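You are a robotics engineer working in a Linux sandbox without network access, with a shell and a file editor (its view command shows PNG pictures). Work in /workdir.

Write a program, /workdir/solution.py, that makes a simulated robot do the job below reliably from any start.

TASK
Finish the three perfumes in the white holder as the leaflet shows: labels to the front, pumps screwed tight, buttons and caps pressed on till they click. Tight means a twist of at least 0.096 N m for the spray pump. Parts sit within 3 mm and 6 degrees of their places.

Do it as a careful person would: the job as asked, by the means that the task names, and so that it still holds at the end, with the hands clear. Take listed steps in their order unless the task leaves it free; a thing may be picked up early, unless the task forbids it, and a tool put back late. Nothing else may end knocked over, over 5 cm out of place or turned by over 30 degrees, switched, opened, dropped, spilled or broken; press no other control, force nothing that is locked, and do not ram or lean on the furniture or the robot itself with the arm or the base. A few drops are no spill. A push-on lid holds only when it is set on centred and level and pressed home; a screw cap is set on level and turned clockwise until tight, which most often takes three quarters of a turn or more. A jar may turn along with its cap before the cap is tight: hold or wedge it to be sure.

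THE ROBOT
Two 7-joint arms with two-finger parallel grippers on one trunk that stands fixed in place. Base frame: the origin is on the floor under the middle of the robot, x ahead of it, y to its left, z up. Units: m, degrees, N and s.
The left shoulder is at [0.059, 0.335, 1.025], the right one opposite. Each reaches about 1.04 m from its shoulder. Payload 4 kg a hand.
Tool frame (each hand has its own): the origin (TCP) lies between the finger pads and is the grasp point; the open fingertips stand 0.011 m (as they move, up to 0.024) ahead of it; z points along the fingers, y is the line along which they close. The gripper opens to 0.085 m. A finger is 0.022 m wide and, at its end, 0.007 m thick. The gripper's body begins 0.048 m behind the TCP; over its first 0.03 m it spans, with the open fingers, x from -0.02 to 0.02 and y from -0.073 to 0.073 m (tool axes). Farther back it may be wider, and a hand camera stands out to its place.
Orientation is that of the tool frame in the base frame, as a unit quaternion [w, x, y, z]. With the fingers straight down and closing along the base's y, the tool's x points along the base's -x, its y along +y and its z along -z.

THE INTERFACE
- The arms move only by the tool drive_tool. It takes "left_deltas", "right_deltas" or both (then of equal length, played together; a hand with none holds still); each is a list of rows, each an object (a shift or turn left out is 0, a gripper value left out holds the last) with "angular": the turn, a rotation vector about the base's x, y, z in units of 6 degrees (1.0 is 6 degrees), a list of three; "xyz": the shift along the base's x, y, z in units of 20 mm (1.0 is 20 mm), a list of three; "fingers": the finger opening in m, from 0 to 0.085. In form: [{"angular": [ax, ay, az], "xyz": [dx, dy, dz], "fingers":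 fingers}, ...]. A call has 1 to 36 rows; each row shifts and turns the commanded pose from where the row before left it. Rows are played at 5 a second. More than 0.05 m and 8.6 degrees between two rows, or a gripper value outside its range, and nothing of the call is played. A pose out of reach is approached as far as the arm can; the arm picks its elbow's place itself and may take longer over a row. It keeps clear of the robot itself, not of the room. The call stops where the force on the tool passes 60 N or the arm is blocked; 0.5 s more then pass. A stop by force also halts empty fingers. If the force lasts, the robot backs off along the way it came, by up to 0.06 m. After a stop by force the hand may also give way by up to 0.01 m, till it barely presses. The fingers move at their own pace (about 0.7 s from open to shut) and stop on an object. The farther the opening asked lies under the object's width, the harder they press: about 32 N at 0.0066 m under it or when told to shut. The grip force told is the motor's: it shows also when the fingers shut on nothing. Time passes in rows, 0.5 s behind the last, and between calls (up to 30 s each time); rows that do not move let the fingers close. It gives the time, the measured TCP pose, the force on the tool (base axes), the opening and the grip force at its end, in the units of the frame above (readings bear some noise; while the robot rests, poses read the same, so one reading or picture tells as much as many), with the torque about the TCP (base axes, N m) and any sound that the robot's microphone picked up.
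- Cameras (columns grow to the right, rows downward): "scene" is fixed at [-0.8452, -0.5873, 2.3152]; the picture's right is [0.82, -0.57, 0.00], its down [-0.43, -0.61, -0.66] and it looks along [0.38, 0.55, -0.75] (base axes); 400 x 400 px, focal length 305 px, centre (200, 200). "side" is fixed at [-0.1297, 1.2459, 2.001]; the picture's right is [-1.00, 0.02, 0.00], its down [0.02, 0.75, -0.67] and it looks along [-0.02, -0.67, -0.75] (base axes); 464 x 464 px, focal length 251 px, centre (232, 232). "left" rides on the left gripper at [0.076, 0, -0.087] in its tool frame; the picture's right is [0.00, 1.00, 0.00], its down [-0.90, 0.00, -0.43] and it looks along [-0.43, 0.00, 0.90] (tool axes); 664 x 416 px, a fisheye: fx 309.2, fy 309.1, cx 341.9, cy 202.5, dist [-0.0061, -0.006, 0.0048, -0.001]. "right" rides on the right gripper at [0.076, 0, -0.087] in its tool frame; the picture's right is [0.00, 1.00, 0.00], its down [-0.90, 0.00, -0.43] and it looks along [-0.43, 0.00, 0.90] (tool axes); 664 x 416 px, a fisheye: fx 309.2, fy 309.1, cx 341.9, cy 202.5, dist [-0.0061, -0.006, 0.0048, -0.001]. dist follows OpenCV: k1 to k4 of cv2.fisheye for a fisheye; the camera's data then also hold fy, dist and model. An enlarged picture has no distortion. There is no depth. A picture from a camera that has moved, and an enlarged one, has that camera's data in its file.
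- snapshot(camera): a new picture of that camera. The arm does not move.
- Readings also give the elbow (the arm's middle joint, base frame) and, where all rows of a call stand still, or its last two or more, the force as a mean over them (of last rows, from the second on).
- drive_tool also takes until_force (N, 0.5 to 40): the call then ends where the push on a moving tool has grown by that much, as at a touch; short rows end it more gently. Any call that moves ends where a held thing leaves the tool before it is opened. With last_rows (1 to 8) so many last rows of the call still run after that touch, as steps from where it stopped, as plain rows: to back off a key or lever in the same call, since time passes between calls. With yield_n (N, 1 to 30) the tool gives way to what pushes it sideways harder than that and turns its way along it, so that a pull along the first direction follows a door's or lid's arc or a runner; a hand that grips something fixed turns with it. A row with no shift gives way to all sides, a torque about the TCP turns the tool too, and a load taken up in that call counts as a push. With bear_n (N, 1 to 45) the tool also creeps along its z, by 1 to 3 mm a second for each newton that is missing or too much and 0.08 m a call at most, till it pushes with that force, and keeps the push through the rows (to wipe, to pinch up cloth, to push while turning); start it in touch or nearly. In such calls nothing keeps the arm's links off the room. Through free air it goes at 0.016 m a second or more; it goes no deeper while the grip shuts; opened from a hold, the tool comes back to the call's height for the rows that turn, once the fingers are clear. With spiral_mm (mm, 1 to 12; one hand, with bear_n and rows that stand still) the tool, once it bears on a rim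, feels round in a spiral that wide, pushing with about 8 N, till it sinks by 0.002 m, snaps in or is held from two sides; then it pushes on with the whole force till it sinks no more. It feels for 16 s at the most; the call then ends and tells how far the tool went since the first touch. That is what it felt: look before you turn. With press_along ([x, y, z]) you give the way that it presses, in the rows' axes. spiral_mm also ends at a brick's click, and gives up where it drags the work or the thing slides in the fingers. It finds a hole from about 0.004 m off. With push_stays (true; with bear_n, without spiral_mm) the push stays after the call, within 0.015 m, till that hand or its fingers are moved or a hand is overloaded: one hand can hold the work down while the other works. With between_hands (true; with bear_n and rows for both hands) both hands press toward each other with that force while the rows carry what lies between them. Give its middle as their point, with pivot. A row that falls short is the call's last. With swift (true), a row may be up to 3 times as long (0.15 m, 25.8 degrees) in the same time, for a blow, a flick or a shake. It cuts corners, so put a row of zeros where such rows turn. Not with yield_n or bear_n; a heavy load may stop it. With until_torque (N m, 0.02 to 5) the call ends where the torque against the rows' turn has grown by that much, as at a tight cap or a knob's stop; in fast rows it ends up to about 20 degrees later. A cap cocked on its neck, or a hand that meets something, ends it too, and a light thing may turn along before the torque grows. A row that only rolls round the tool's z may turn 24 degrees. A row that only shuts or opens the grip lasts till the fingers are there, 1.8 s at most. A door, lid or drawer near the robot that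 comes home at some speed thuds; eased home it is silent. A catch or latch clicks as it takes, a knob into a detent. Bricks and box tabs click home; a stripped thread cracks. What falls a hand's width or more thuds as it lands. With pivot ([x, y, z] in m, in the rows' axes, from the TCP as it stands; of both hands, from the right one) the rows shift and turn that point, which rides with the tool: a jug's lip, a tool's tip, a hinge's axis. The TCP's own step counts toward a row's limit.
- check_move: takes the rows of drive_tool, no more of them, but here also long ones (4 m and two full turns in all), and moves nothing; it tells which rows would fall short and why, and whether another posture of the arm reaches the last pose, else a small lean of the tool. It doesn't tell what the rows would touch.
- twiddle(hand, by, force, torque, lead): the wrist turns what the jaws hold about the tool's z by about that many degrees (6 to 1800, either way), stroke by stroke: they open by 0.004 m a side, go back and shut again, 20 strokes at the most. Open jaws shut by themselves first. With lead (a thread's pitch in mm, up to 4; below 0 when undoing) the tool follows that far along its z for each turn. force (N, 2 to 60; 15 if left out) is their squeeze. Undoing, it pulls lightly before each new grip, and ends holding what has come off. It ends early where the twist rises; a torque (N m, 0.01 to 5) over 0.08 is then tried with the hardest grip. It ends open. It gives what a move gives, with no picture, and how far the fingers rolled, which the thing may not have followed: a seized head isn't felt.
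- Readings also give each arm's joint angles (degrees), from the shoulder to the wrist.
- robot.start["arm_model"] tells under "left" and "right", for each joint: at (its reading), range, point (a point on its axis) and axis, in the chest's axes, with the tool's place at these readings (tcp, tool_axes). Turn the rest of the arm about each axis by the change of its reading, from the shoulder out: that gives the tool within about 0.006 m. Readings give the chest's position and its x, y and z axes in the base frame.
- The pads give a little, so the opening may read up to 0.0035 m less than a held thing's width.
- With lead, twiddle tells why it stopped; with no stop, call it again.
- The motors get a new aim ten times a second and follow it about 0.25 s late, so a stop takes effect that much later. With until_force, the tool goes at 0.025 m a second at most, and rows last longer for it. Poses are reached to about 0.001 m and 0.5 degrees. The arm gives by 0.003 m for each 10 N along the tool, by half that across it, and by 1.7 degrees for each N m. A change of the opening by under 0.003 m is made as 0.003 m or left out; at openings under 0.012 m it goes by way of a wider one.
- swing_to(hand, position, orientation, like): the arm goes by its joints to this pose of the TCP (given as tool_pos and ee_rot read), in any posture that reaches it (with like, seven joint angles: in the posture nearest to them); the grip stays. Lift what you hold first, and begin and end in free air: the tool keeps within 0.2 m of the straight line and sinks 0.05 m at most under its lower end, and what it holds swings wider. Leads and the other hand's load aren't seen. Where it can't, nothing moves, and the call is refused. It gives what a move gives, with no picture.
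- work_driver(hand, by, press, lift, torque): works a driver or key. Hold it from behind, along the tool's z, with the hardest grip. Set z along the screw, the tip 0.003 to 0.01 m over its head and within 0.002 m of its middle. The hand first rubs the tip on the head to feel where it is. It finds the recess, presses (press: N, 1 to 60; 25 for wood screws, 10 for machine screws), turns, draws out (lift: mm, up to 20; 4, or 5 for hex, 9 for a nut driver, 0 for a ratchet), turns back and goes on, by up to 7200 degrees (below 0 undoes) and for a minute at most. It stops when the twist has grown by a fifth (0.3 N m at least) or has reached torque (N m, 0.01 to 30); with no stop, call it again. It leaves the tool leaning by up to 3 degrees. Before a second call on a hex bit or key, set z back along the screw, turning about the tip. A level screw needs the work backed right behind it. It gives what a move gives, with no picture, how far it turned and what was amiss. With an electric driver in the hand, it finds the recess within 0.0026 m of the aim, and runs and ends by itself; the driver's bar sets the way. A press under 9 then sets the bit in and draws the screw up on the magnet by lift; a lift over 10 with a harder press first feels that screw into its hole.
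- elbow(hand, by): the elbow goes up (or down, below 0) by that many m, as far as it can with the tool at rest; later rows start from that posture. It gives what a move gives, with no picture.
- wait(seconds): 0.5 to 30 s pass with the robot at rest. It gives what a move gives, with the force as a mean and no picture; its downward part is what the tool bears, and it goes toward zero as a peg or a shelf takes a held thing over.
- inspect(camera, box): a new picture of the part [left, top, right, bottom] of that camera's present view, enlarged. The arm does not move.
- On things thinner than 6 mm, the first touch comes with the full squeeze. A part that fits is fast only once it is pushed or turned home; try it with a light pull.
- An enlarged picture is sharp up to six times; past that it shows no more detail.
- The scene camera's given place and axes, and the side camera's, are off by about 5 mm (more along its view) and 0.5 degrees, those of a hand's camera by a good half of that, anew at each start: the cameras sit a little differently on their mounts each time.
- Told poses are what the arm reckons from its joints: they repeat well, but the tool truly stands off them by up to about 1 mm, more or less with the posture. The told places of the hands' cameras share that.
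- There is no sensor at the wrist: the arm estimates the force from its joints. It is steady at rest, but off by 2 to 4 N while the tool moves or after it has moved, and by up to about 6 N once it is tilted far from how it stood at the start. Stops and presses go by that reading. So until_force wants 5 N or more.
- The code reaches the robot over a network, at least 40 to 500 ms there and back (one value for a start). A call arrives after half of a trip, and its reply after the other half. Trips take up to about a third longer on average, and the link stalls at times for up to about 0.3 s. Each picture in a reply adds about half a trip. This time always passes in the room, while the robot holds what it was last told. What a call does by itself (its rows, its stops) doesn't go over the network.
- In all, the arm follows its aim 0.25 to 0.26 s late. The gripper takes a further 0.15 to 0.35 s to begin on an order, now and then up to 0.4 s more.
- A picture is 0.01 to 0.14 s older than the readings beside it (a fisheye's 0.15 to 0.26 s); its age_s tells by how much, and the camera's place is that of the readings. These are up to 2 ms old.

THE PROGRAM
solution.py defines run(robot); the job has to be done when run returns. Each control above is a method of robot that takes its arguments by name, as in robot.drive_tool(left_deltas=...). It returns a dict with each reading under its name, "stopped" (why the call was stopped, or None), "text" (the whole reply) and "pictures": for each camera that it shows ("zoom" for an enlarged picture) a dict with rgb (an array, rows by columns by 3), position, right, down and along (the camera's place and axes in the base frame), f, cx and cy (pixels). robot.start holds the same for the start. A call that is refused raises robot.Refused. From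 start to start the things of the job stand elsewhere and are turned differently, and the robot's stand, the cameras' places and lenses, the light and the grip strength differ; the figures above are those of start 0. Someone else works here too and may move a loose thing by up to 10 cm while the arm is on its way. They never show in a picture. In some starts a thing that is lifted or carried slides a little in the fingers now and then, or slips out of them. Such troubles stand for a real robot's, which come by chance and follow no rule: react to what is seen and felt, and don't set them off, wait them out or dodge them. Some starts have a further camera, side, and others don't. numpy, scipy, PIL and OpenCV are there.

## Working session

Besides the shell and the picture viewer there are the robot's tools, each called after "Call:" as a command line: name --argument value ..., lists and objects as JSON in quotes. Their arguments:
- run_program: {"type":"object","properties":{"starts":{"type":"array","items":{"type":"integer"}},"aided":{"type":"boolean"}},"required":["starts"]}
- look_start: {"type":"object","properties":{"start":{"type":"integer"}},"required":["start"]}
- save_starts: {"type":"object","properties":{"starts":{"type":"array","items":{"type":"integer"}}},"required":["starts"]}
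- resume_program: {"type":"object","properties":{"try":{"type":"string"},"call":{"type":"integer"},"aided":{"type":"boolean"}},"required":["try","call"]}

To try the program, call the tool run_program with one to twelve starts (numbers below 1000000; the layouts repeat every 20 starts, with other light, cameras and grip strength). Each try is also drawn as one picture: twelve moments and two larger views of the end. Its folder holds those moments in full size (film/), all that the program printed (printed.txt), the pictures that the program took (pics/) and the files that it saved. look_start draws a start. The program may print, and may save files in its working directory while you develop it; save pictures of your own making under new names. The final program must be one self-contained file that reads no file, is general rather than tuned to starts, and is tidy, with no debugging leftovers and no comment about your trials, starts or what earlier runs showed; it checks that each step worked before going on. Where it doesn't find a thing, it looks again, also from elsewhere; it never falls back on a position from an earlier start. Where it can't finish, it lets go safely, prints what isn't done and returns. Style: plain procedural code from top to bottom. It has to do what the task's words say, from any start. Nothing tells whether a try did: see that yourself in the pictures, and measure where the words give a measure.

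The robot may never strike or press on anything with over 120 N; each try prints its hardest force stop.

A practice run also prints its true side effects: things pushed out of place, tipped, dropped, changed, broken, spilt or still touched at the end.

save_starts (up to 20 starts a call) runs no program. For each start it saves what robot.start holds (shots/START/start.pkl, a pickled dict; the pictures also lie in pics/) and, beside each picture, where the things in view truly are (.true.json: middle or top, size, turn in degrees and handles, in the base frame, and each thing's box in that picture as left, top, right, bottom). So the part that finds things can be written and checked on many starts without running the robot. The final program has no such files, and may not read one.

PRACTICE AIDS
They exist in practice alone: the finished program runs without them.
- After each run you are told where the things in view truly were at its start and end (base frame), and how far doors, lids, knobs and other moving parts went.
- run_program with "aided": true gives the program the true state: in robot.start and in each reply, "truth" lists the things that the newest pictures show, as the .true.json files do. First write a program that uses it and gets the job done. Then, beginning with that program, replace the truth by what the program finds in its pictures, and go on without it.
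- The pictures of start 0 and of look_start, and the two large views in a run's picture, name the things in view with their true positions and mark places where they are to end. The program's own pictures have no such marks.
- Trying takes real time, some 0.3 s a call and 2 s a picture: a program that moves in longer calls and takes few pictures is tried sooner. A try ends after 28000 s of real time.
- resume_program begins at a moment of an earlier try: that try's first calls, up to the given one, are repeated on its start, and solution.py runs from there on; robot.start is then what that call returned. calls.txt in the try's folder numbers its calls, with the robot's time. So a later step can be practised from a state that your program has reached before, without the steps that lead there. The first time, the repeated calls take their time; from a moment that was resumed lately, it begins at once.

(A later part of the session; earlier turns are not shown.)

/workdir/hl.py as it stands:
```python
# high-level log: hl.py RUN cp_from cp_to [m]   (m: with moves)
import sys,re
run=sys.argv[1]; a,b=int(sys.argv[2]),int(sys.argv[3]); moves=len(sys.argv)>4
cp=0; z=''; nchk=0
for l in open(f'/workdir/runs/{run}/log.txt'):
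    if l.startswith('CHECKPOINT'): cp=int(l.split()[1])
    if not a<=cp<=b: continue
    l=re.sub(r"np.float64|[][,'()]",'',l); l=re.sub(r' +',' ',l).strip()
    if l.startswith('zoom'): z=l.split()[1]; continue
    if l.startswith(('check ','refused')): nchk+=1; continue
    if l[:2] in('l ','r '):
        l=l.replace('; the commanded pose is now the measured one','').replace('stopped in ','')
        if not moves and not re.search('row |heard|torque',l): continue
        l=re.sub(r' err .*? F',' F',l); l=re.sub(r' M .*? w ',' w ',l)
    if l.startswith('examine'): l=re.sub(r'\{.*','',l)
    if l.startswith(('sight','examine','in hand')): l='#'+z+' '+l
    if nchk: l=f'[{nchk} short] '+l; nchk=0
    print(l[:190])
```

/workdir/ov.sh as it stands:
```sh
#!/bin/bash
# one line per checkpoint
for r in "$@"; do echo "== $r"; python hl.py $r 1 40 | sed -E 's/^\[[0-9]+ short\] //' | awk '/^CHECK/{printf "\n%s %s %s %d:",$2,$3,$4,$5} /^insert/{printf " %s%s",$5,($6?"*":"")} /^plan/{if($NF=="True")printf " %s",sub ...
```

Call:
run_program --starts '[53,54,55,64,66,41,42,43,45,47,50,51]'

```text
start 53: the program ran to its end; ended at 1148 s after 582 calls; force stops 0; side effects: none; picture: runs/027_start53/film.png
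truly, at the start (base frame, m): square bottle middle [0.79, 0.163, 0.78], turned -87.0 degrees; square bottle middle [0.712, 0.399, 0.78], turned 95.0 degrees; square bottle middle [0.552, 0.167, 0.78], turned 118.0 degrees; spray pump middle [0.561, -0.306, 0.757], turned -81.0 degrees; spray button middle [0.521, -0.019, 0.746], turned -124.0 degrees; tall overcap middle [0.609, -0.051, 0.756], turned 48.0 degrees; spray pump middle [0.56, -0.17, 0.758], turned -172.0 degrees; spray button middle [0.556, -0.053, 0.746], turned 172.0 degrees; tall overcap middle [0.775, -0.097, 0.756], turned -98.0 degrees; spray pump middle [0.696, -0.174, 0.787], turned -87.0 degrees; spray button middle [0.602, 0.123, 0.746], turned 152.0 degrees; tall overcap middle [0.587, 0.049, 0.756], turned -52.0 degrees; pump rest middle [0.696, -0.174, 0.77], turned -87.0 degrees
truly, at the end (base frame, m): square bottle middle [0.685, 0.16, 0.788], turned -89.0 degrees; square bottle middle [0.685, 0.08, 0.788], turned -89.0 degrees; square bottle middle [0.685, 0.0, 0.788], turned -89.0 degrees; spray pump middle [0.685, 0.16, 0.802], turned -164.0 degrees; spray button middle [0.685, 0.16, 0.845], turned 163.0 degrees; tall overcap middle [0.685, 0.16, 0.84], turned 164.0 degrees; spray pump middle [0.685, 0.08, 0.802], turned -175.0 degrees; spray button middle [0.685, 0.08, 0.845], turned -165.0 degrees; tall overcap middle [0.685, 0.08, 0.84], turned -160.0 degrees; spray pump middle [0.685, 0.0, 0.802], turned -74.0 degrees; spray button middle [0.685, 0.0, 0.845], turned -144.0 degrees; tall overcap middle [0.685, 0.0, 0.84], turned -151.0 degrees; pressure gauge middle [0.605, 0.565, 0.766], turned -90.0 degrees; gauge rest middle [0.605, 0.565, 0.748], turned -90.0 degrees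; inlet frame middle [0.565, 0.7, 0.746], turned -90.0 degrees; inlet frame middle [0.655, 0.7, 0.746], turned -90.0 degrees
purple cap: it found no way there; nothing moved

start 54: the program ran to its end; ended at 1227 s after 663 calls; force stops 0; side effects: none; picture: runs/027_start54/film.png
truly, at the start (base frame, m): square bottle middle [0.796, 0.099, 0.78], turned 143.0 degrees; square bottle middle [0.773, 0.351, 0.78], turned -29.0 degrees; square bottle middle [0.76, 0.212, 0.78], turned 116.0 degrees; spray pump middle [0.637, -0.346, 0.758], turned 126.0 degrees; spray button middle [0.616, 0.089, 0.748], turned -59.0 degrees; tall overcap middle [0.721, -0.142, 0.756], turned -176.0 degrees; spray pump middle [0.557, -0.091, 0.758], turned 148.0 degrees; spray button middle [0.562, -0.007, 0.746], turned 61.0 degrees; tall overcap middle [0.722, -0.067, 0.756], turned -171.0 degrees; spray pump middle [0.575, -0.23, 0.787], turned -90.0 degrees; spray button middle [0.581, 0.069, 0.746], turned -59.0 degrees; tall overcap middle [0.828, -0.256, 0.756], turned 31.0 degrees; pump rest middle [0.575, -0.23, 0.77], turned -90.0 degrees
truly, at the end (base frame, m): square bottle middle [0.685, 0.16, 0.788], turned -89.0 degrees; square bottle middle [0.685, 0.08, 0.788], turned -89.0 degrees; square bottle middle [0.685, -0.001, 0.788], turned -89.0 degrees; spray pump middle [0.685, 0.16, 0.802], turned -164.0 degrees; spray button middle [0.685, 0.16, 0.845], turned -29.0 degrees; tall overcap middle [0.685, 0.16, 0.84], turned -179.0 degrees; spray pump middle [0.685, 0.08, 0.802], turned 165.0 degrees; spray button middle [0.685, 0.08, 0.845], turned 166.0 degrees; tall overcap middle [0.685, 0.08, 0.84], turned 139.0 degrees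; spray pump middle [0.685, -0.001, 0.802], turned -74.0 degrees; spray button middle [0.685, -0.001, 0.845], turned 166.0 degrees; tall overcap middle [0.685, -0.001, 0.84], turned -46.0 degrees; pressure gauge middle [0.605, 0.565, 0.766], turned -90.0 degrees; gauge rest middle [0.605, 0.565, 0.748], turned -90.0 degrees; inlet frame middle [0.565, 0.7, 0.746], turned -90.0 degrees; inlet frame middle [0.655, 0.7, 0.746], turned -90.0 degrees
purple cap: it is no longer there

start 55: the program ran to its end; ended at 1211 s after 826 calls; force stops 0; side effects: pf cap2 on the floor; picture: runs/027_start55/film.png
truly, at the start (base frame, m): square bottle middle [0.565, 0.203, 0.78], turned 14.0 degrees; square bottle middle [0.778, 0.0, 0.78], turned 152.0 degrees; square bottle middle [0.579, 0.384, 0.78], turned -35.0 degrees; spray pump middle [0.623, -0.277, 0.787], turned -79.0 degrees; spray button middle [0.608, 0.138, 0.746], turned 76.0 degrees; tall overcap middle [0.745, -0.194, 0.756], turned -101.0 degrees; spray pump middle [0.593, -0.089, 0.758], turned -62.0 degrees; spray button middle [0.511, 0.119, 0.748], turned -79.0 degrees; tall overcap middle [0.784, -0.067, 0.756], turned 87.0 degrees; spray pump middle [0.612, -0.22, 0.787], turned -79.0 degrees; spray button middle [0.588, 0.078, 0.748], turned -78.0 degrees; tall overcap middle [0.605, 0.032, 0.756], turned 88.0 degrees; pump rest middle [0.612, -0.22, 0.77], turned -79.0 degrees; pressure gauge middle [0.605, 0.565, 0.766], turned -90.0 degrees; gauge rest middle [0.605, 0.565, 0.748], turned -90.0 degrees
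truly, at the end (base frame, m): square bottle middle [0.685, 0.16, 0.788], turned -90.0 degrees; square bottle middle [0.685, 0.08, 0.788], turned -89.0 degrees; square bottle middle [0.685, 0.0, 0.788], turned -89.0 degrees; spray pump middle [0.685, 0.16, 0.803], turned -42.0 degrees; spray button middle [0.685, 0.16, 0.846], turned -175.0 degrees; tall overcap middle [0.685, 0.16, 0.84], turned -174.0 degrees; spray pump middle [0.685, 0.08, 0.802], turned -27.0 degrees; spray button middle [0.685, 0.08, 0.845], turned -65.0 degrees; tall overcap middle [0.685, 0.08, 0.84], turned -172.0 degrees; spray pump middle [0.685, 0.0, 0.802], turned -59.0 degrees; spray button middle [0.685, 0.0, 0.845], turned -34.0 degrees; tall overcap middle [0.209, 0.352, 0.016], turned 171.0 degrees; pressure gauge middle [0.605, 0.565, 0.766], turned -90.0 degrees; gauge rest middle [0.605, 0.565, 0.748], turned -90.0 degrees; inlet frame middle [0.565, 0.7, 0.746], turned -90.0 degrees; inlet frame middle [0.655, 0.7, 0.746], turned -90.0 degrees
green pump: a move was stopped: stopped in row 12 (right hand): the held thing left the tool; the commanded pose is now the measured one
purple cap: it is nowhere to be seen
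purple cap: it is nowhere to be seen
not done: the cap of the purple perfume

start 64: the program ran to its end; ended at 1279 s after 672 calls; force stops 0; side effects: none; picture: runs/027_start64/film.png
truly, at the start (base frame, m): square bottle middle [0.519, 0.209, 0.78], turned 19.0 degrees; square bottle middle [0.686, 0.263, 0.78], turned -63.0 degrees; square bottle middle [0.816, 0.166, 0.78], turned 60.0 degrees; spray pump middle [0.725, -0.356, 0.758], turned 49.0 degrees; spray button middle [0.569, -0.046, 0.746], turned -95.0 degrees; tall overcap middle [0.669, -0.385, 0.756], turned -35.0 degrees; spray pump middle [0.649, -0.219, 0.787], turned -64.0 degrees; spray button middle [0.532, -0.107, 0.746], turned 81.0 degrees; tall overcap middle [0.534, -0.237, 0.756], turned 43.0 degrees; spray pump middle [0.674, -0.272, 0.787], turned -64.0 degrees; spray button middle [0.563, 0.034, 0.746], turned -87.0 degrees; tall overcap middle [0.748, -0.135, 0.756], turned -54.0 degrees; pump rest middle [0.674, -0.272, 0.77], turned -64.0 degrees
truly, at the end (base frame, m): square bottle middle [0.685, 0.06, 0.788], turned -89.0 degrees; square bottle middle [0.685, -0.02, 0.788], turned -89.0 degrees; square bottle middle [0.685, -0.101, 0.788], turned -89.0 degrees; spray pump middle [0.685, 0.06, 0.802], turned 170.0 degrees; spray button middle [0.685, 0.06, 0.845], turned 154.0 degrees; tall overcap middle [0.685, 0.06, 0.84], turned 175.0 degrees; spray pump middle [0.685, -0.02, 0.802], turned -44.0 degrees; spray button middle [0.685, -0.02, 0.845], turned -166.0 degrees; tall overcap middle [0.685, -0.02, 0.84], turned -165.0 degrees; spray pump middle [0.685, -0.101, 0.802], turned -59.0 degrees; spray button middle [0.685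, -0.101, 0.845], turned 142.0 degrees; tall overcap middle [0.685, -0.101, 0.84], turned 160.0 degrees; pressure gauge middle [0.605, 0.465, 0.766], turned -90.0 degrees; inlet frame middle [0.565, 0.6, 0.746], turned -90.0 degrees; gauge rest middle [0.605, 0.465, 0.748], turned -90.0 degrees; inlet frame middle [0.655, 0.6, 0.746], turned -90.0 degrees
purple button: it is no longer there

start 66: the program ran to its end; ended at 1186 s after 583 calls; force stops 0; side effects: none; picture: runs/027_start66/film.png
truly, at the start (base frame, m): square bottle middle [0.748, 0.226, 0.78], turned 44.0 degrees; square bottle middle [0.597, 0.259, 0.78], turned -19.0 degrees; square bottle middle [0.577, 0.059, 0.78], turned -162.0 degrees; spray pump middle [0.555, -0.402, 0.787], turned -95.0 degrees; spray button middle [0.516, -0.034, 0.748], turned -104.0 degrees; tall overcap middle [0.649, -0.321, 0.756], turned -5.0 degrees; spray pump middle [0.589, -0.185, 0.757], turned -137.0 degrees; spray button middle [0.541, -0.071, 0.748], turned -92.0 degrees; tall overcap middle [0.726, -0.347, 0.756], turned -18.0 degrees; spray pump middle [0.56, -0.345, 0.787], turned -95.0 degrees; spray button middle [0.674, 0.204, 0.746], turned -78.0 degrees; tall overcap middle [0.691, -0.218, 0.756], turned -139.0 degrees; pump rest middle [0.56, -0.345, 0.77], turned -95.0 degrees
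truly, at the end (base frame, m): square bottle middle [0.685, 0.061, 0.788], turned -89.0 degrees; square bottle middle [0.685, -0.02, 0.788], turned -89.0 degrees; square bottle middle [0.685, -0.1, 0.788], turned -89.0 degrees; spray pump middle [0.685, 0.061, 0.802], turned -69.0 degrees; spray button middle [0.685, 0.061, 0.845], turned -124.0 degrees; tall overcap middle [0.685, 0.061, 0.84], turned 180.0 degrees; spray pump middle [0.685, -0.02, 0.802], turned -164.0 degrees; spray button middle [0.685, -0.02, 0.845], turned -81.0 degrees; tall overcap middle [0.685, -0.02, 0.84], turned -167.0 degrees; spray pump middle [0.685, -0.1, 0.803], turned -72.0 degrees; tall overcap middle [0.685, -0.1, 0.84], turned -158.0 degrees; pressure gauge middle [0.605, 0.465, 0.766], turned -90.0 degrees; inlet frame middle [0.565, 0.6, 0.746], turned -90.0 degrees; gauge rest middle [0.605, 0.465, 0.748], turned -90.0 degrees; pump rest middle [0.56, -0.345, 0.77], turned -95.0 degrees; inlet frame middle [0.655, 0.6, 0.746], turned -90.0 degrees
pink button: it is no longer there

start 41: the program ran to its end; ended at 1322 s after 712 calls; force stops 0; side effects: none; picture: runs/027_start41/film.png
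truly, at the start (base frame, m): square bottle middle [0.594, 0.376, 0.78], turned 89.0 degrees; square bottle middle [0.656, 0.229, 0.78], turned -69.0 degrees; square bottle middle [0.665, 0.315, 0.78], turned 93.0 degrees; spray pump middle [0.586, -0.343, 0.787], turned -104.0 degrees; spray button middle [0.636, -0.116, 0.746], turned -5.0 degrees; tall overcap middle [0.754, -0.147, 0.756], turned -142.0 degrees; spray pump middle [0.636, -0.166, 0.758], turned -43.0 degrees; spray button middle [0.57, -0.089, 0.746], turned 136.0 degrees; tall overcap middle [0.515, -0.325, 0.756], turned 110.0 degrees; spray pump middle [0.599, -0.287, 0.787], turned -104.0 degrees; spray button middle [0.577, 0.127, 0.748], turned -68.0 degrees; tall overcap middle [0.768, 0.1, 0.756], turned -11.0 degrees; pump rest middle [0.599, -0.287, 0.77], turned -104.0 degrees
truly, at the end (base frame, m): square bottle middle [0.685, 0.11, 0.788], turned -89.0 degrees; square bottle middle [0.685, 0.03, 0.788], turned -89.0 degrees; square bottle middle [0.685, -0.05, 0.788], turned -89.0 degrees; spray pump middle [0.685, 0.11, 0.803], turned -68.0 degrees; spray button middle [0.685, 0.11, 0.846], turned 144.0 degrees; tall overcap middle [0.685, 0.11, 0.84], turned -174.0 degrees; spray pump middle [0.685, 0.03, 0.802], turned -167.0 degrees; spray button middle [0.685, 0.03, 0.845], turned -165.0 degrees; tall overcap middle [0.685, 0.03, 0.84], turned 176.0 degrees; spray pump middle [0.685, -0.05, 0.802], turned -73.0 degrees; spray button middle [0.685, -0.05, 0.845], turned -84.0 degrees; tall overcap middle [0.685, -0.05, 0.84], turned -169.0 degrees; pressure gauge middle [0.605, 0.515, 0.766], turned -90.0 degrees; gauge rest middle [0.605, 0.515, 0.748], turned -90.0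 degrees; inlet frame middle [0.565, 0.65, 0.746], turned -90.0 degrees; inlet frame middle [0.655, 0.65, 0.746], turned -90.0 degrees
purple cap: a move was stopped: the pose is out of reach

start 42: the program ran to its end; ended at 1022 s after 622 calls; force stops 0; side effects: none; picture: runs/027_start42/film.png
truly, at the start (base frame, m): square bottle middle [0.749, -0.01, 0.78], turned -27.0 degrees; square bottle middle [0.767, 0.228, 0.78], turned -146.0 degrees; square bottle middle [0.625, 0.101, 0.78], turned 157.0 degrees; spray pump middle [0.556, -0.469, 0.787], turned -85.0 degrees; spray button middle [0.619, -0.065, 0.748], turned -61.0 degrees; tall overcap middle [0.723, -0.275, 0.756], turned -152.0 degrees; spray pump middle [0.547, -0.212, 0.757], turned -130.0 degrees; spray button middle [0.531, -0.128, 0.746], turned -128.0 degrees; tall overcap middle [0.722, -0.404, 0.756], turned -61.0 degrees; spray pump middle [0.582, -0.279, 0.758], turned -59.0 degrees; spray button middle [0.566, -0.015, 0.748], turned -66.0 degrees; tall overcap middle [0.809, -0.12, 0.756], turned 58.0 degrees; pump rest middle [0.55, -0.411, 0.77], turned -85.0 degrees
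truly, at the end (base frame, m): square bottle middle [0.685, 0.009, 0.788], turned -90.0 degrees; square bottle middle [0.685, -0.07, 0.788], turned -89.0 degrees; square bottle middle [0.685, -0.15, 0.788], turned -90.0 degrees; spray pump middle [0.685, 0.009, 0.802], turned -46.0 degrees; spray button middle [0.685, 0.009, 0.845], turned -77.0 degrees; tall overcap middle [0.685, 0.009, 0.84], turned 178.0 degrees; spray pump middle [0.685, -0.07, 0.802], turned -166.0 degrees; spray button middle [0.685, -0.07, 0.845], turned 161.0 degrees; tall overcap middle [0.685, -0.07, 0.84], turned 177.0 degrees; spray pump middle [0.685, -0.15, 0.802], turned -153.0 degrees; spray button middle [0.685, -0.15, 0.845], turned -81.0 degrees; tall overcap middle [0.685, -0.15, 0.84], turned -165.0 degrees; pump rest middle [0.55, -0.411, 0.77], turned -85.0 degrees; inlet frame middle [0.565, 0.55, 0.746], turned -90.0 degrees; pressure gauge middle [0.605, 0.415, 0.766], turned -90.0 degrees; gauge rest middle [0.605, 0.415, 0.748], turned -90.0 degrees
green cap: a move was stopped: the pose is out of reach

start 43: the program ran to its end; ended at 1110 s after 650 calls; force stops 0; side effects: none; picture: runs/027_start43/film.png
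truly, at the start (base frame, m): square bottle middle [0.696, 0.337, 0.78], turned 88.0 degrees; square bottle middle [0.546, 0.304, 0.78], turned -63.0 degrees; square bottle middle [0.617, 0.282, 0.78], turned 119.0 degrees; spray pump middle [0.597, -0.247, 0.787], turned -112.0 degrees; spray button middle [0.592, 0.129, 0.748], turned -84.0 degrees; tall overcap middle [0.731, -0.198, 0.756], turned 82.0 degrees; spray pump middle [0.58, -0.068, 0.757], turned -69.0 degrees; spray button middle [0.664, -0.061, 0.746], turned -61.0 degrees; tall overcap middle [0.519, -0.276, 0.756], turned 146.0 degrees; spray pump middle [0.618, -0.193, 0.787], turned -112.0 degrees; spray button middle [0.558, 0.192, 0.746], turned 80.0 degrees; tall overcap middle [0.603, 0.012, 0.756], turned -169.0 degrees; pump rest middle [0.618, -0.193, 0.77], turned -112.0 degrees
truly, at the end (base frame, m): square bottle middle [0.685, 0.21, 0.788], turned -89.0 degrees; square bottle middle [0.685, 0.129, 0.788], turned -88.0 degrees; square bottle middle [0.685, 0.049, 0.788], turned -89.0 degrees; spray pump middle [0.685, 0.21, 0.803], turned -71.0 degrees; spray button middle [0.685, 0.21, 0.846], turned -69.0 degrees; tall overcap middle [0.685, 0.21, 0.84], turned -164.0 degrees; spray pump middle [0.685, 0.129, 0.802], turned -165.0 degrees; spray button middle [0.685, 0.129, 0.845], turned 162.0 degrees; tall overcap middle [0.685, 0.129, 0.84], turned 179.0 degrees; spray pump middle [0.685, 0.049, 0.802], turned -104.0 degrees; spray button middle [0.685, 0.049, 0.845], turned 164.0 degrees; tall overcap middle [0.685, 0.049, 0.84], turned 151.0 degrees; pressure gauge middle [0.605, 0.615, 0.766], turned -90.0 degrees; gauge rest middle [0.605, 0.615, 0.748], turned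 -90.0 degrees; inlet frame middle [0.565, 0.75, 0.746], turned -90.0 degrees; inlet frame middle [0.655, 0.75, 0.746], turned -90.0 degrees
purple bottle: a move was stopped: stopped in row 3 (left hand): the held thing left the tool; the commanded pose is now the measured one

start 45: the program ran to its end; ended at 1226 s after 639 calls; force stops 0; side effects: none; picture: runs/027_start45/film.png
truly, at the start (base frame, m): square bottle middle [0.854, 0.311, 0.78], turned 103.0 degrees; square bottle middle [0.66, 0.29, 0.78], turned -148.0 degrees; square bottle middle [0.524, 0.246, 0.78], turned 124.0 degrees; spray pump middle [0.609, -0.321, 0.757], turned -135.0 degrees; spray button middle [0.61, 0.196, 0.748], turned -68.0 degrees; tall overcap middle [0.711, -0.19, 0.756], turned -121.0 degrees; spray pump middle [0.56, -0.097, 0.758], turned -153.0 degrees; spray button middle [0.594, 0.061, 0.748], turned -58.0 degrees; tall overcap middle [0.635, -0.167, 0.756], turned -109.0 degrees; spray pump middle [0.568, -0.194, 0.787], turned -87.0 degrees; spray button middle [0.536, 0.057, 0.746], turned 71.0 degrees; tall overcap middle [0.546, -0.036, 0.756], turned -163.0 degrees; pump rest middle [0.568, -0.194, 0.77], turned -87.0 degrees; leaflet middle [0.856, -0.02, 0.873], turned -90.0 degrees
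truly, at the end (base frame, m): square bottle middle [0.685, 0.16, 0.788], turned -89.0 degrees; square bottle middle [0.685, 0.08, 0.788], turned -89.0 degrees; square bottle middle [0.685, -0.001, 0.788], turned -89.0 degrees; spray pump middle [0.685, 0.16, 0.802], turned -166.0 degrees; spray button middle [0.685, 0.16, 0.845], turned -87.0 degrees; tall overcap middle [0.685, 0.16, 0.84], turned -162.0 degrees; spray pump middle [0.685, 0.08, 0.802], turned 166.0 degrees; spray button middle [0.685, 0.08, 0.845], turned -51.0 degrees; tall overcap middle [0.685, 0.08, 0.84], turned 173.0 degrees; spray pump middle [0.685, -0.001, 0.802], turned -75.0 degrees; spray button middle [0.685, -0.001, 0.845], turned -151.0 degrees; tall overcap middle [0.685, -0.001, 0.84], turned 164.0 degrees; pressure gauge middle [0.605, 0.565, 0.766], turned -90.0 degrees; gauge rest middle [0.605, 0.565, 0.748], turned -90.0 degrees; inlet frame middle [0.565, 0.7, 0.746], turned -90.0 degrees; inlet frame middle [0.655, 0.7, 0.746], turned -90.0 degrees
pink pump: a move was stopped: stopped in row 20 (right hand): the held thing left the tool; the commanded pose is now the measured one

start 47: the program ran to its end; ended at 1130 s after 561 calls; force stops 0; side effects: none; picture: runs/027_start47/film.png
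truly, at the start (base frame, m): square bottle middle [0.779, 0.298, 0.78], turned 178.0 degrees; square bottle middle [0.718, 0.228, 0.78], turned -17.0 degrees; square bottle middle [0.544, 0.146, 0.78], turned -79.0 degrees; spray pump middle [0.658, -0.327, 0.787], turned -87.0 degrees; spray button middle [0.544, 0.091, 0.746], turned 179.0 degrees; tall overcap middle [0.604, -0.104, 0.756], turned 113.0 degrees; spray pump middle [0.554, -0.217, 0.758], turned 170.0 degrees; spray button middle [0.52, 0.049, 0.746], turned 52.0 degrees; tall overcap middle [0.757, -0.339, 0.756], turned 127.0 degrees; spray pump middle [0.654, -0.269, 0.787], turned -87.0 degrees; spray button middle [0.586, 0.024, 0.746], turned -27.0 degrees; tall overcap middle [0.744, -0.19, 0.756], turned 37.0 degrees; pump rest middle [0.654, -0.269, 0.77], turned -87.0 degrees; leaflet middle [0.933, 0.092, 0.873], turned -93.0 degrees
truly, at the end (base frame, m): square bottle middle [0.685, 0.11, 0.788], turned -89.0 degrees; square bottle middle [0.685, 0.029, 0.788], turned -90.0 degrees; square bottle middle [0.685, -0.05, 0.788], turned -89.0 degrees; spray pump middle [0.685, 0.11, 0.802], turned -59.0 degrees; spray button middle [0.685, 0.11, 0.845], turned -161.0 degrees; tall overcap middle [0.685, 0.11, 0.84], turned -180.0 degrees; spray pump middle [0.685, 0.029, 0.802], turned 168.0 degrees; spray button middle [0.685, 0.029, 0.845], turned 141.0 degrees; tall overcap middle [0.685, 0.029, 0.84], turned 173.0 degrees; spray pump middle [0.685, -0.05, 0.802], turned -59.0 degrees; spray button middle [0.685, -0.05, 0.845], turned 166.0 degrees; tall overcap middle [0.685, -0.05, 0.84], turned -150.0 degrees; pressure gauge middle [0.605, 0.515, 0.766], turned -90.0 degrees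; gauge rest middle [0.605, 0.515, 0.748], turned -90.0 degrees; inlet frame middle [0.565, 0.65, 0.746], turned -90.0 degrees; inlet frame middle [0.655, 0.65, 0.746], turned -90.0 degrees

start 50: the program did not end by itself; ended at 510 s after 341 calls; force stops 0; side effects: pf pump1 on the floor; picture: runs/027_start50/film.png
truly, at the start (base frame, m): square bottle middle [0.653, 0.209, 0.78], turned 143.0 degrees; square bottle middle [0.555, 0.146, 0.78], turned 30.0 degrees; square bottle middle [0.768, 0.197, 0.78], turned -52.0 degrees; spray pump middle [0.584, -0.42, 0.787], turned -87.0 degrees; spray button middle [0.569, -0.142, 0.748], turned -127.0 degrees; tall overcap middle [0.697, -0.339, 0.756], turned 30.0 degrees; spray pump middle [0.549, -0.27, 0.758], turned 161.0 degrees; spray button middle [0.547, -0.206, 0.746], turned 99.0 degrees; tall overcap middle [0.519, -0.418, 0.756], turned -3.0 degrees; spray pump middle [0.581, -0.362, 0.787], turned -87.0 degrees; spray button middle [0.533, -0.032, 0.748], turned -64.0 degrees; tall overcap middle [0.653, -0.424, 0.756], turned 64.0 degrees; pump rest middle [0.581, -0.362, 0.77], turned -87.0 degrees
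truly, at the end (base frame, m): square bottle middle [0.684, 0.059, 0.788], turned -90.0 degrees; square bottle middle [0.686, -0.021, 0.788], turned -90.0 degrees; square bottle middle [0.685, -0.101, 0.788], turned -88.0 degrees; spray pump middle [0.584, -0.42, 0.787], turned -87.0 degrees; spray button middle [0.569, -0.142, 0.748], turned -127.0 degrees; tall overcap middle [0.697, -0.339, 0.756], turned 30.0 degrees; spray pump middle [0.297, -1.076, 0.017], turned 120.0 degrees; spray button middle [0.547, -0.206, 0.746], turned 99.0 degrees; tall overcap middle [0.519, -0.418, 0.756], turned -3.0 degrees; spray pump middle [0.685, -0.101, 0.802], turned -73.0 degrees; spray button middle [0.533, -0.032, 0.748], turned -64.0 degrees; tall overcap middle [0.653, -0.424, 0.756], turned 64.0 degrees; pump rest middle [0.581, -0.362, 0.77], turned -87.0 degrees; leaflet middle [0.956, -0.026, 0.873], turned -88.0 degrees
green pump: a move was stopped: stopped in row 5 (right hand): the held thing left the tool; the commanded pose is now the measured one

start 51: the program ran to its end; ended at 1316 s after 696 calls; force stops 0; side effects: none; picture: runs/027_start51/film.png
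truly, at the start (base frame, m): square bottle middle [0.52, 0.249, 0.78], turned -85.0 degrees; square bottle middle [0.581, 0.095, 0.78], turned -3.0 degrees; square bottle middle [0.59, 0.523, 0.78], turned 129.0 degrees; spray pump middle [0.665, -0.211, 0.757], turned -63.0 degrees; spray button middle [0.526, 0.193, 0.746], turned -130.0 degrees; tall overcap middle [0.766, 0.046, 0.756], turned 44.0 degrees; spray pump middle [0.574, -0.008, 0.757], turned -67.0 degrees; spray button middle [0.57, 0.274, 0.748], turned -94.0 degrees; tall overcap middle [0.775, 0.241, 0.756], turned 2.0 degrees; spray pump middle [0.658, -0.082, 0.787], turned -90.0 degrees; spray button middle [0.587, 0.228, 0.746], turned 175.0 degrees; tall overcap middle [0.542, -0.072, 0.756], turned -164.0 degrees; pump rest middle [0.658, -0.082, 0.77], turned -90.0 degrees
truly, at the end (base frame, m): square bottle middle [0.685, 0.309, 0.788], turned -89.0 degrees; square bottle middle [0.685, 0.23, 0.788], turned -89.0 degrees; square bottle middle [0.685, 0.15, 0.788], turned -89.0 degrees; spray pump middle [0.685, 0.309, 0.802], turned -151.0 degrees; spray button middle [0.685, 0.309, 0.845], turned -167.0 degrees; tall overcap middle [0.685, 0.309, 0.84], turned 171.0 degrees; spray pump middle [0.685, 0.23, 0.802], turned -163.0 degrees; spray button middle [0.685, 0.23, 0.845], turned -111.0 degrees; tall overcap middle [0.685, 0.23, 0.84], turned 28.0 degrees; spray pump middle [0.685, 0.15, 0.802], turned -74.0 degrees; spray button middle [0.685, 0.15, 0.845], turned -176.0 degrees; tall overcap middle [0.685, 0.15, 0.84], turned 165.0 degrees; pressure gauge middle [0.605, 0.715, 0.766], turned -90.0 degrees; gauge rest middle [0.605, 0.715, 0.748], turned -90.0 degrees
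green pump: a move was stopped: stopped in row 2 (left hand): the held thing left the tool; the commanded pose is now the measured one
green cap: a move was stopped: stopped in row 29 (right hand): the held thing left the tool; the commanded pose is now the measured one
```

```bash
cd /workdir; ./ov.sh 027_start55 027_start50 027_start66 | cut -c1-150; tail -5 runs/027_start50/log.txt | cut -c1-250; tail -3 runs/027_start50/calls.txt; cat runs/027_start50/printed.txt | tail -5
```

```text
== 027_start55

1 purple bottle 39: lT 1.2
2 green bottle 100: lF
3 pink bottle 135: lT 1.9
4 green bottle 175: lT 1.9
5 purple pump 217: lT 2.7
6 green pump 343: lF
7 pink pump 382: lT 2.8
8 green pump 504: rT T:   a move was stopped: stopped in row 12 right hand: the held thing left the tool; the commanded pose is now the measured one
9 green pump 537: lF
10 green pump 620: rT 2.6
11 purple button 751: lT 0.1*
12 green button 793: lT 0.2*
13 pink button 835: lF
14 pink button 869: lT -0.5*
15 purple cap 914: T:   it is nowhere to be seen
16 green cap 1017: T:   it is nowhere to be seen rT 0.2*
17 pink cap 1155: rT 0.0*
18 purple cap 1204:
19 purple cap 1204:
20 purple cap 1204:
21 purple cap 1204:
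22 purple cap 1204:
23 purple cap 1204:
24 purple cap 1204:
== 027_start50

1 purple bottle 41: lT 0.8
2 green bottle 101: lT 2.0
3 pink bottle 144: lT 1.8
4 purple pump 189: rT 2.9
5 green pump 317: rT T:   a move was stopped: stopped in row 5 right hand: the held thing left the tool; the commanded pose is now the measured one
6 pink pump 352:
== 027_start66

1 purple bottle 53: rT 2.5
2 green bottle 122: lT 1.3
3 pink bottle 181: lT 2.0
4 purple pump 237: rT 3.2
5 green pump 389: rT 3.5
6 pink pump 544: rT 2.3
7 purple button 708: lT -1.4*
8 green button 765: lT 0.3*
9 pink button 819: lT T:   it is no longer there
10 pink button 841: rT 0.5*
11 purple cap 973: rT 0.5*
12 green cap 1032: rT 0.8*
13 pink cap 1096: rT 0.6*
    l 505.5 [0.6136, 0.1383, 1.0489] [0.5, 17.2, -0.1] err [-1.4, -1.7, -1.1] F [0.6, -0.5, -1.2] M [0.02, 0.12, 0.05] w 0.0852 J 56 36 63 74 -33 70 3 ;  
    l 506.8 [0.6138, 0.1391, 1.0492] [0.5, 17.1, -0.3] err [-1.2, -0.9, -0.8] F [0.4, -0.2, -0.7] M [0.02, 0.15, 0.08] w 0.0852 J 56 36 63 74 -33 70 3 ;  
  zoom 61 left tile
    l 508.9 [0.6132, -0.0806, 1.0479] [0.5, 17.1, -0.2] err [-1.8, -0.6, -2.1] F [-0.6, -1.4, -0.1] M [0.17, 0.06, 0.18] w 0.0852 J 58 52 60 39 -38 87 -23 ;  
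    l 510.2 [0.6139, -0.0804, 1.0492] [0.5, 17.1, -0.3] err [-1.1, -0.4, -0.8] F [-0.6, -1.7, -0.2] M [0.21, 0.05, 0.21] w 0.0852 J 58 52 60 39 -38 87 -23 ;  
339 508.9 s drive_tool
340 510.2 s wait
341 510.3 s inspect
green pump: a move was stopped: stopped in row 5 (right hand): the held thing left the tool; the commanded pose is now the measured one
```

```bash
cd /workdir && python hl.py 027_start50 5 5 m | cut -c1-170 | tail -32
```

```text
CHECKPOINT 5 green pump 317.5 cpu 32
r 319.3 0.6853 -0.101 0.9498 -95.2 0.5 -0.5 F -0.4 -0.2 -1.5 w 0.0327 J 25 57 23 31 -19 93 -108 ;
r 321.8 0.6549 -0.1789 0.9502 -29.8 0.1 0.1 F -0.2 0.5 -1.4 w 0.0327 J 18 46 11 54 -8 79 -39 ;
r 322.7 0.6546 -0.1786 0.9436 -29.9 -0.0 0.1 F -0.3 -0.6 -0.7 w 0.0327 J 19 46 11 55 -8 78 -39 ;
r 324.0 0.6543 -0.1784 0.9442 -29.9 0.1 0.1 F -0.8 -0.9 -0.8 w 0.0327 J 19 46 11 55 -8 78 -39 ;
#36 examine green pump 0.5378 -0.2747 0.7548 -0.9153 -0.3154 -0.2504 0.4982 
plan green pump 3.3072 right True 0.0222 0.033 -161.0 -25.0 -0.0 15.0 80.0 0.0 -19.0 0.0 20.0 True
r 333.0 0.6547 -0.1793 0.9496 -29.9 -0.1 0.2 F 0.7 0.6 -0.5 w 0.0327 J 18 46 11 54 -8 79 -39 ;
r 337.2 0.5147 -0.2825 0.9497 -160.9 -24.6 0.0 F -1.1 1.1 0.6 w 0.0327 J 30 14 36 118 -34 31 -130 ;
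r 339.5 0.514 -0.2825 0.8176 -160.8 -24.6 0.2 F -0.2 1.4 0.3 w 0.0327 J 0 30 0 127 -94 7 -68 ;
r 340.9 0.5143 -0.2825 0.8179 -160.8 -24.6 0.2 F -0.1 1.3 0.4 w 0.0327 J 0 30 0 127 -94 7 -69 ;
#37 sight green pump 0.5363 -0.2749 0.7547 -1.5 -0.2 -0.1 0.4781 76
r 343.5 0.5132 -0.2815 0.7801 -162.2 -24.3 -0.1 F -0.3 -0.4 -0.8 w 0.0327 J 12 36 15 128 -118 17 -48 ;
r 344.4 0.5149 -0.2824 0.7731 -162.2 -24.4 -0.0 F -0.6 0.7 0.0 w 0.0327 J 13 37 16 128 -119 18 -47 ;
r 345.2 0.5139 -0.2821 0.7681 -162.2 -24.4 -0.0 F -0.1 0.2 0.2 w 0.0327 J 14 38 17 129 -121 20 -45 ;
r 346.6 0.5139 -0.2822 0.7683 -162.2 -24.4 -0.0 F -0.2 0.2 0.1 w 0.0327 J 14 38 17 129 -121 20 -45 ;
#38 sight green pump 0.5368 -0.2745 0.7546 0.5 0.4 -0.1 0.4913 79
r 348.5 0.5137 -0.2822 0.768 -162.3 -24.8 -0.1 F -0.5 -0.2 0.0 w 0.0216 J 14 39 18 129 -122 21 -44 ;
r 351.0 0.5136 -0.2824 0.8514 -161.8 -24.8 0.2 F -0.1 0.2 -0.7 w 0.018 J 10 24 11 126 -67 13 -98 ; row 5 right hand: the held thing left the tool
TROUBLE green pump a move was stopped: stopped in row 5 right hand: the held thing left the tool; the commanded pose is now the measured one
r 352.4 0.5135 -0.2824 0.9016 -161.7 -24.8 0.2 F -0.9 -0.1 -0.3 w 0.018 J 23 18 27 123 -47 22 -118 ; {heard: thud}
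```

```bash
cd /workdir && python hl.py 027_start55 6 15 | cut -c1-150 | grep -v -E "^miss|in hand" | head -70; ls runs/027_start55/film | head -20
```

```text
CHECKPOINT 6 green pump 343.0 cpu 36
#40 examine green pump 0.6045 -0.0933 0.7548 0.8761 -0.412 -0.2504 0.5455 
plan green pump 5.5186 left False 0.003 0.014 -25.0 5.0 -0.0 -45.0 5.0 -0.0 -19.0 0.0 -36.0 True
#41 sight green pump 0.6046 -0.0938 0.7548 0.1 -0.5 -0.0 0.5944 111
#42 sight green pump 0.6045 -0.0939 0.7547 -0.1 -0.1 -0.0 0.6503 113
CHECKPOINT 7 pink pump 382.8 cpu 47
#43 examine pink pump 0.6234 -0.2763 0.8001 0.0 0.0 1.0 0.7137 
plan pink pump 1.6934 left True 0.0222 0.033 -49.0 40.0 0.0 -14.0 40.0 0.0 -8.0 0.0 30.0 True
#44 sight pink pump 0.6237 -0.2765 0.8 0.3 -0.2 -0.1 0.7288 125
#45 sight pink pump 0.6235 -0.2769 0.7999 -0.1 -0.4 -0.1 0.7683 137
#47 sight pink bottle 0.685 0.16 0.7481 -0.5 0.5 0.1 0.6679 81
insert pump -0.0 -0.2 2.8
#48 sight pink pump 0.6849 0.1599 0.8183 -0.0 -0.0 -1.2 0.7934 190
#49 sight pink pump 0.6845 0.1601 0.819 -0.4 0.2 -0.5 0.8065 187
#50 sight pink pump 0.6845 0.1598 0.8192 -0.0 -0.3 0.3 0.7771 168
l 500.9 0.6854 0.1601 0.8424 -146.3 0.2 -0.5 F 0.5 -0.8 0.0 w 0.0336 J 5 60 -28 51 25 74 118 ; the twist at the wrist rose to the torque asked for {fi
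#51 sight pink pump 0.6859 0.1604 0.815 0.9 0.4 -1.0 0.7498 166
CHECKPOINT 8 green pump 504.4 cpu 54
#52 examine green pump 0.5449 -0.0557 0.7548 0.6839 -0.6853 -0.2504 0.4877 
plan green pump 2.0051 right True 0.0222 0.033 -45.0 -25.0 -0.0 15.0 80.0 -0.0 -19.0 0.0 20.0 True
#53 sight green pump 0.5449 -0.0568 0.7547 0.0 -1.1 -0.1 0.5558 107
#54 sight green pump 0.5451 -0.0574 0.7546 0.2 -0.6 -0.1 0.4886 48
r 535.6 0.6315 0.0208 0.865 -7.7 40.9 -0.2 F 2.0 -0.5 -0.8 w 0.0168 J 64 49 32 88 21 23 -73 ; row 12 right hand: the held thing left the tool
TROUBLE green pump a move was stopped: stopped in row 12 right hand: the held thing left the tool; the commanded pose is now the measured one
r 537.0 0.6315 0.0207 0.9154 -7.7 40.9 -0.2 F -0.5 -0.9 -1.8 w 0.0168 J 63 44 31 86 21 29 -69 ; {heard: thud}
CHECKPOINT 9 green pump 537.0 cpu 57
r 538.7 0.6314 0.0207 0.9485 -7.8 41.0 -0.2 F -0.2 -0.9 0.1 w 0.0168 J 63 41 30 84 21 33 -67 ; {heard: thud}
#61 examine green pump 0.6029 -0.1031 0.7548 0.6814 0.6878 -0.2504 0.5285 
#62 examine green pump 0.6029 -0.1031 0.7548 0.6807 0.6885 -0.2504 0.5384 
plan green pump 4.7182 left False 0.0222 0.033 -133.0 5.0 6.0 -45.0 4.0 -0.0 19.0 0.0 14.0 True
#63 sight green pump 0.604 -0.1035 0.7547 1.1 -0.4 -0.0 0.485 74
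#64 sight green pump 0.6037 -0.1038 0.7546 -0.3 -0.2 -0.1 0.5647 98
CHECKPOINT 10 green pump 620.2 cpu 69
#66 examine green pump 0.555 -0.068 0.7548 -0.6749 0.6941 -0.2504 0.5629 
plan green pump 2.1782 right True 0.0222 0.033 134.0 -25.0 -0.0 15.0 80.0 -0.0 -19.0 0.0 20.0 True
#67 sight green pump 0.5544 -0.0682 0.7547 -0.6 -0.2 -0.1 0.5672 112
#68 sight green pump 0.5541 -0.0677 0.7546 -0.3 0.5 -0.1 0.5511 103
#70 sight green bottle 0.6844 0.0807 0.7478 -1.2 0.9 -0.2 0.6129 113
insert pump 0.2 0.1 2.6
#71 sight green pump 0.6848 0.0809 0.8178 0.4 0.2 -1.7 0.6085 113
#72 sight green pump 0.6849 0.0806 0.8192 0.1 -0.3 -0.3 0.7071 151
#73 sight green pump 0.6848 0.0803 0.8195 -0.2 -0.3 0.3 0.7645 164
#74 sight green pump 0.685 0.0801 0.8195 0.2 -0.2 -0.0 0.7654 164
l 747.5 0.686 0.0805 0.8421 -137.8 -0.5 -0.0 F 2.0 1.3 -0.1 w 0.0328 J 12 64 -30 42 28 78 104 ; the twist at the wrist rose to the torque asked for {f
#75 sight green pump 0.6856 0.0803 0.8153 1.2 -0.4 -0.7 0.6956 147
CHECKPOINT 11 purple button 751.0 cpu 75
#76 examine purple button 0.5895 0.078 0.74 0.0 0.0 1.0 0.7627 
plan purple button 1.198 left True 0.013 0.024 -75.0 20.0 0.0 -30.0 20.0 -0.0 -8.0 0.0 29.0 True
#77 sight purple button 0.5883 0.0787 0.74 -1.2 0.6 -0.0 0.7464 47
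#78 sight purple button 0.5882 0.0789 0.74 -0.1 0.2 0.0 0.8377 56
#80 sight purple pump 0.6848 -0.0004 0.8152 0.2 -0.5 -0.8 0.7609 162
l 789.8 0.6792 0.0031 0.8659 -29.9 19.9 0.2 F 0.3 1.8 1.1 w 0.0127 J 28 48 1 68 -2 42 4 ; row 18 left hand: the force on the tool changed by as much a
insert button 0.7 -0.1 0.1 snap
#81 sight purple button 0.6851 0.0001 0.8366 0.3 0.5 -1.4 0.7483 180
CHECKPOINT 12 green button 793.6 cpu 80
#82 examine green button 0.5113 0.1199 0.74 0.0 0.0 1.0 0.6856 
plan green button 0.799 left True 0.013 0.024 -30.0 -0.0 0.0 -15.0 -0.0 0.0 -8.0 0.0 26.0 True
#83 sight green button 0.5115 0.1195 0.74 0.2 -0.4 0.0 0.6248 45
#84 sight green button 0.5112 0.1193 0.74 -0.3 -0.2 0.0 0.7566 62
#86 sight green pump 0.6849 0.0803 0.8155 -0.7 -0.0 -0.5 0.7487 166
l 831.7 0.6771 0.0824 0.8642 -15.7 0.4 -0.3 F 0.5 -0.3 0.5 w 0.0127 J 23 58 4 45 -4 76 -4 ; row 17 left hand: the force on the tool changed by as much
insert button -0.1 -0.2 0.2 snap
#87 sight green button 0.6847 0.0803 0.8375 -0.2 -0.0 -0.5 0.7507 191
CHECKPOINT 13 pink button 835.5 cpu 86
#88 examine pink button 0.6075 0.131 0.7465 0.2474 0.9689 0.0 0.783 
plan pink button 3.0535 left False 0.016 0.027 -14.0 0.0 0.0 -0.0 0.0 0.0 21.0 0.0 8.0 True
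#89 sight pink button 0.6064 0.13 0.7465 -1.1 -1.0 0.0 0.809 47
#90 sight pink button 0.6063 0.13 0.7466 -0.1 0.0 0.0 0.8133 49
CHECKPOINT 14 pink button 869.9 cpu 94
#92 examine pink button 0.5593 0.1352 0.7465 0.0016 1.0 0.0 0.7857 
00_0s.png
01_35s.png
02_70s.png
03_109s.png
04_160s.png
05_228s.png
06_340s.png
07_528s.png
08_748s.png
09_974s.png
10_1079s.png
11_1211s.png
```

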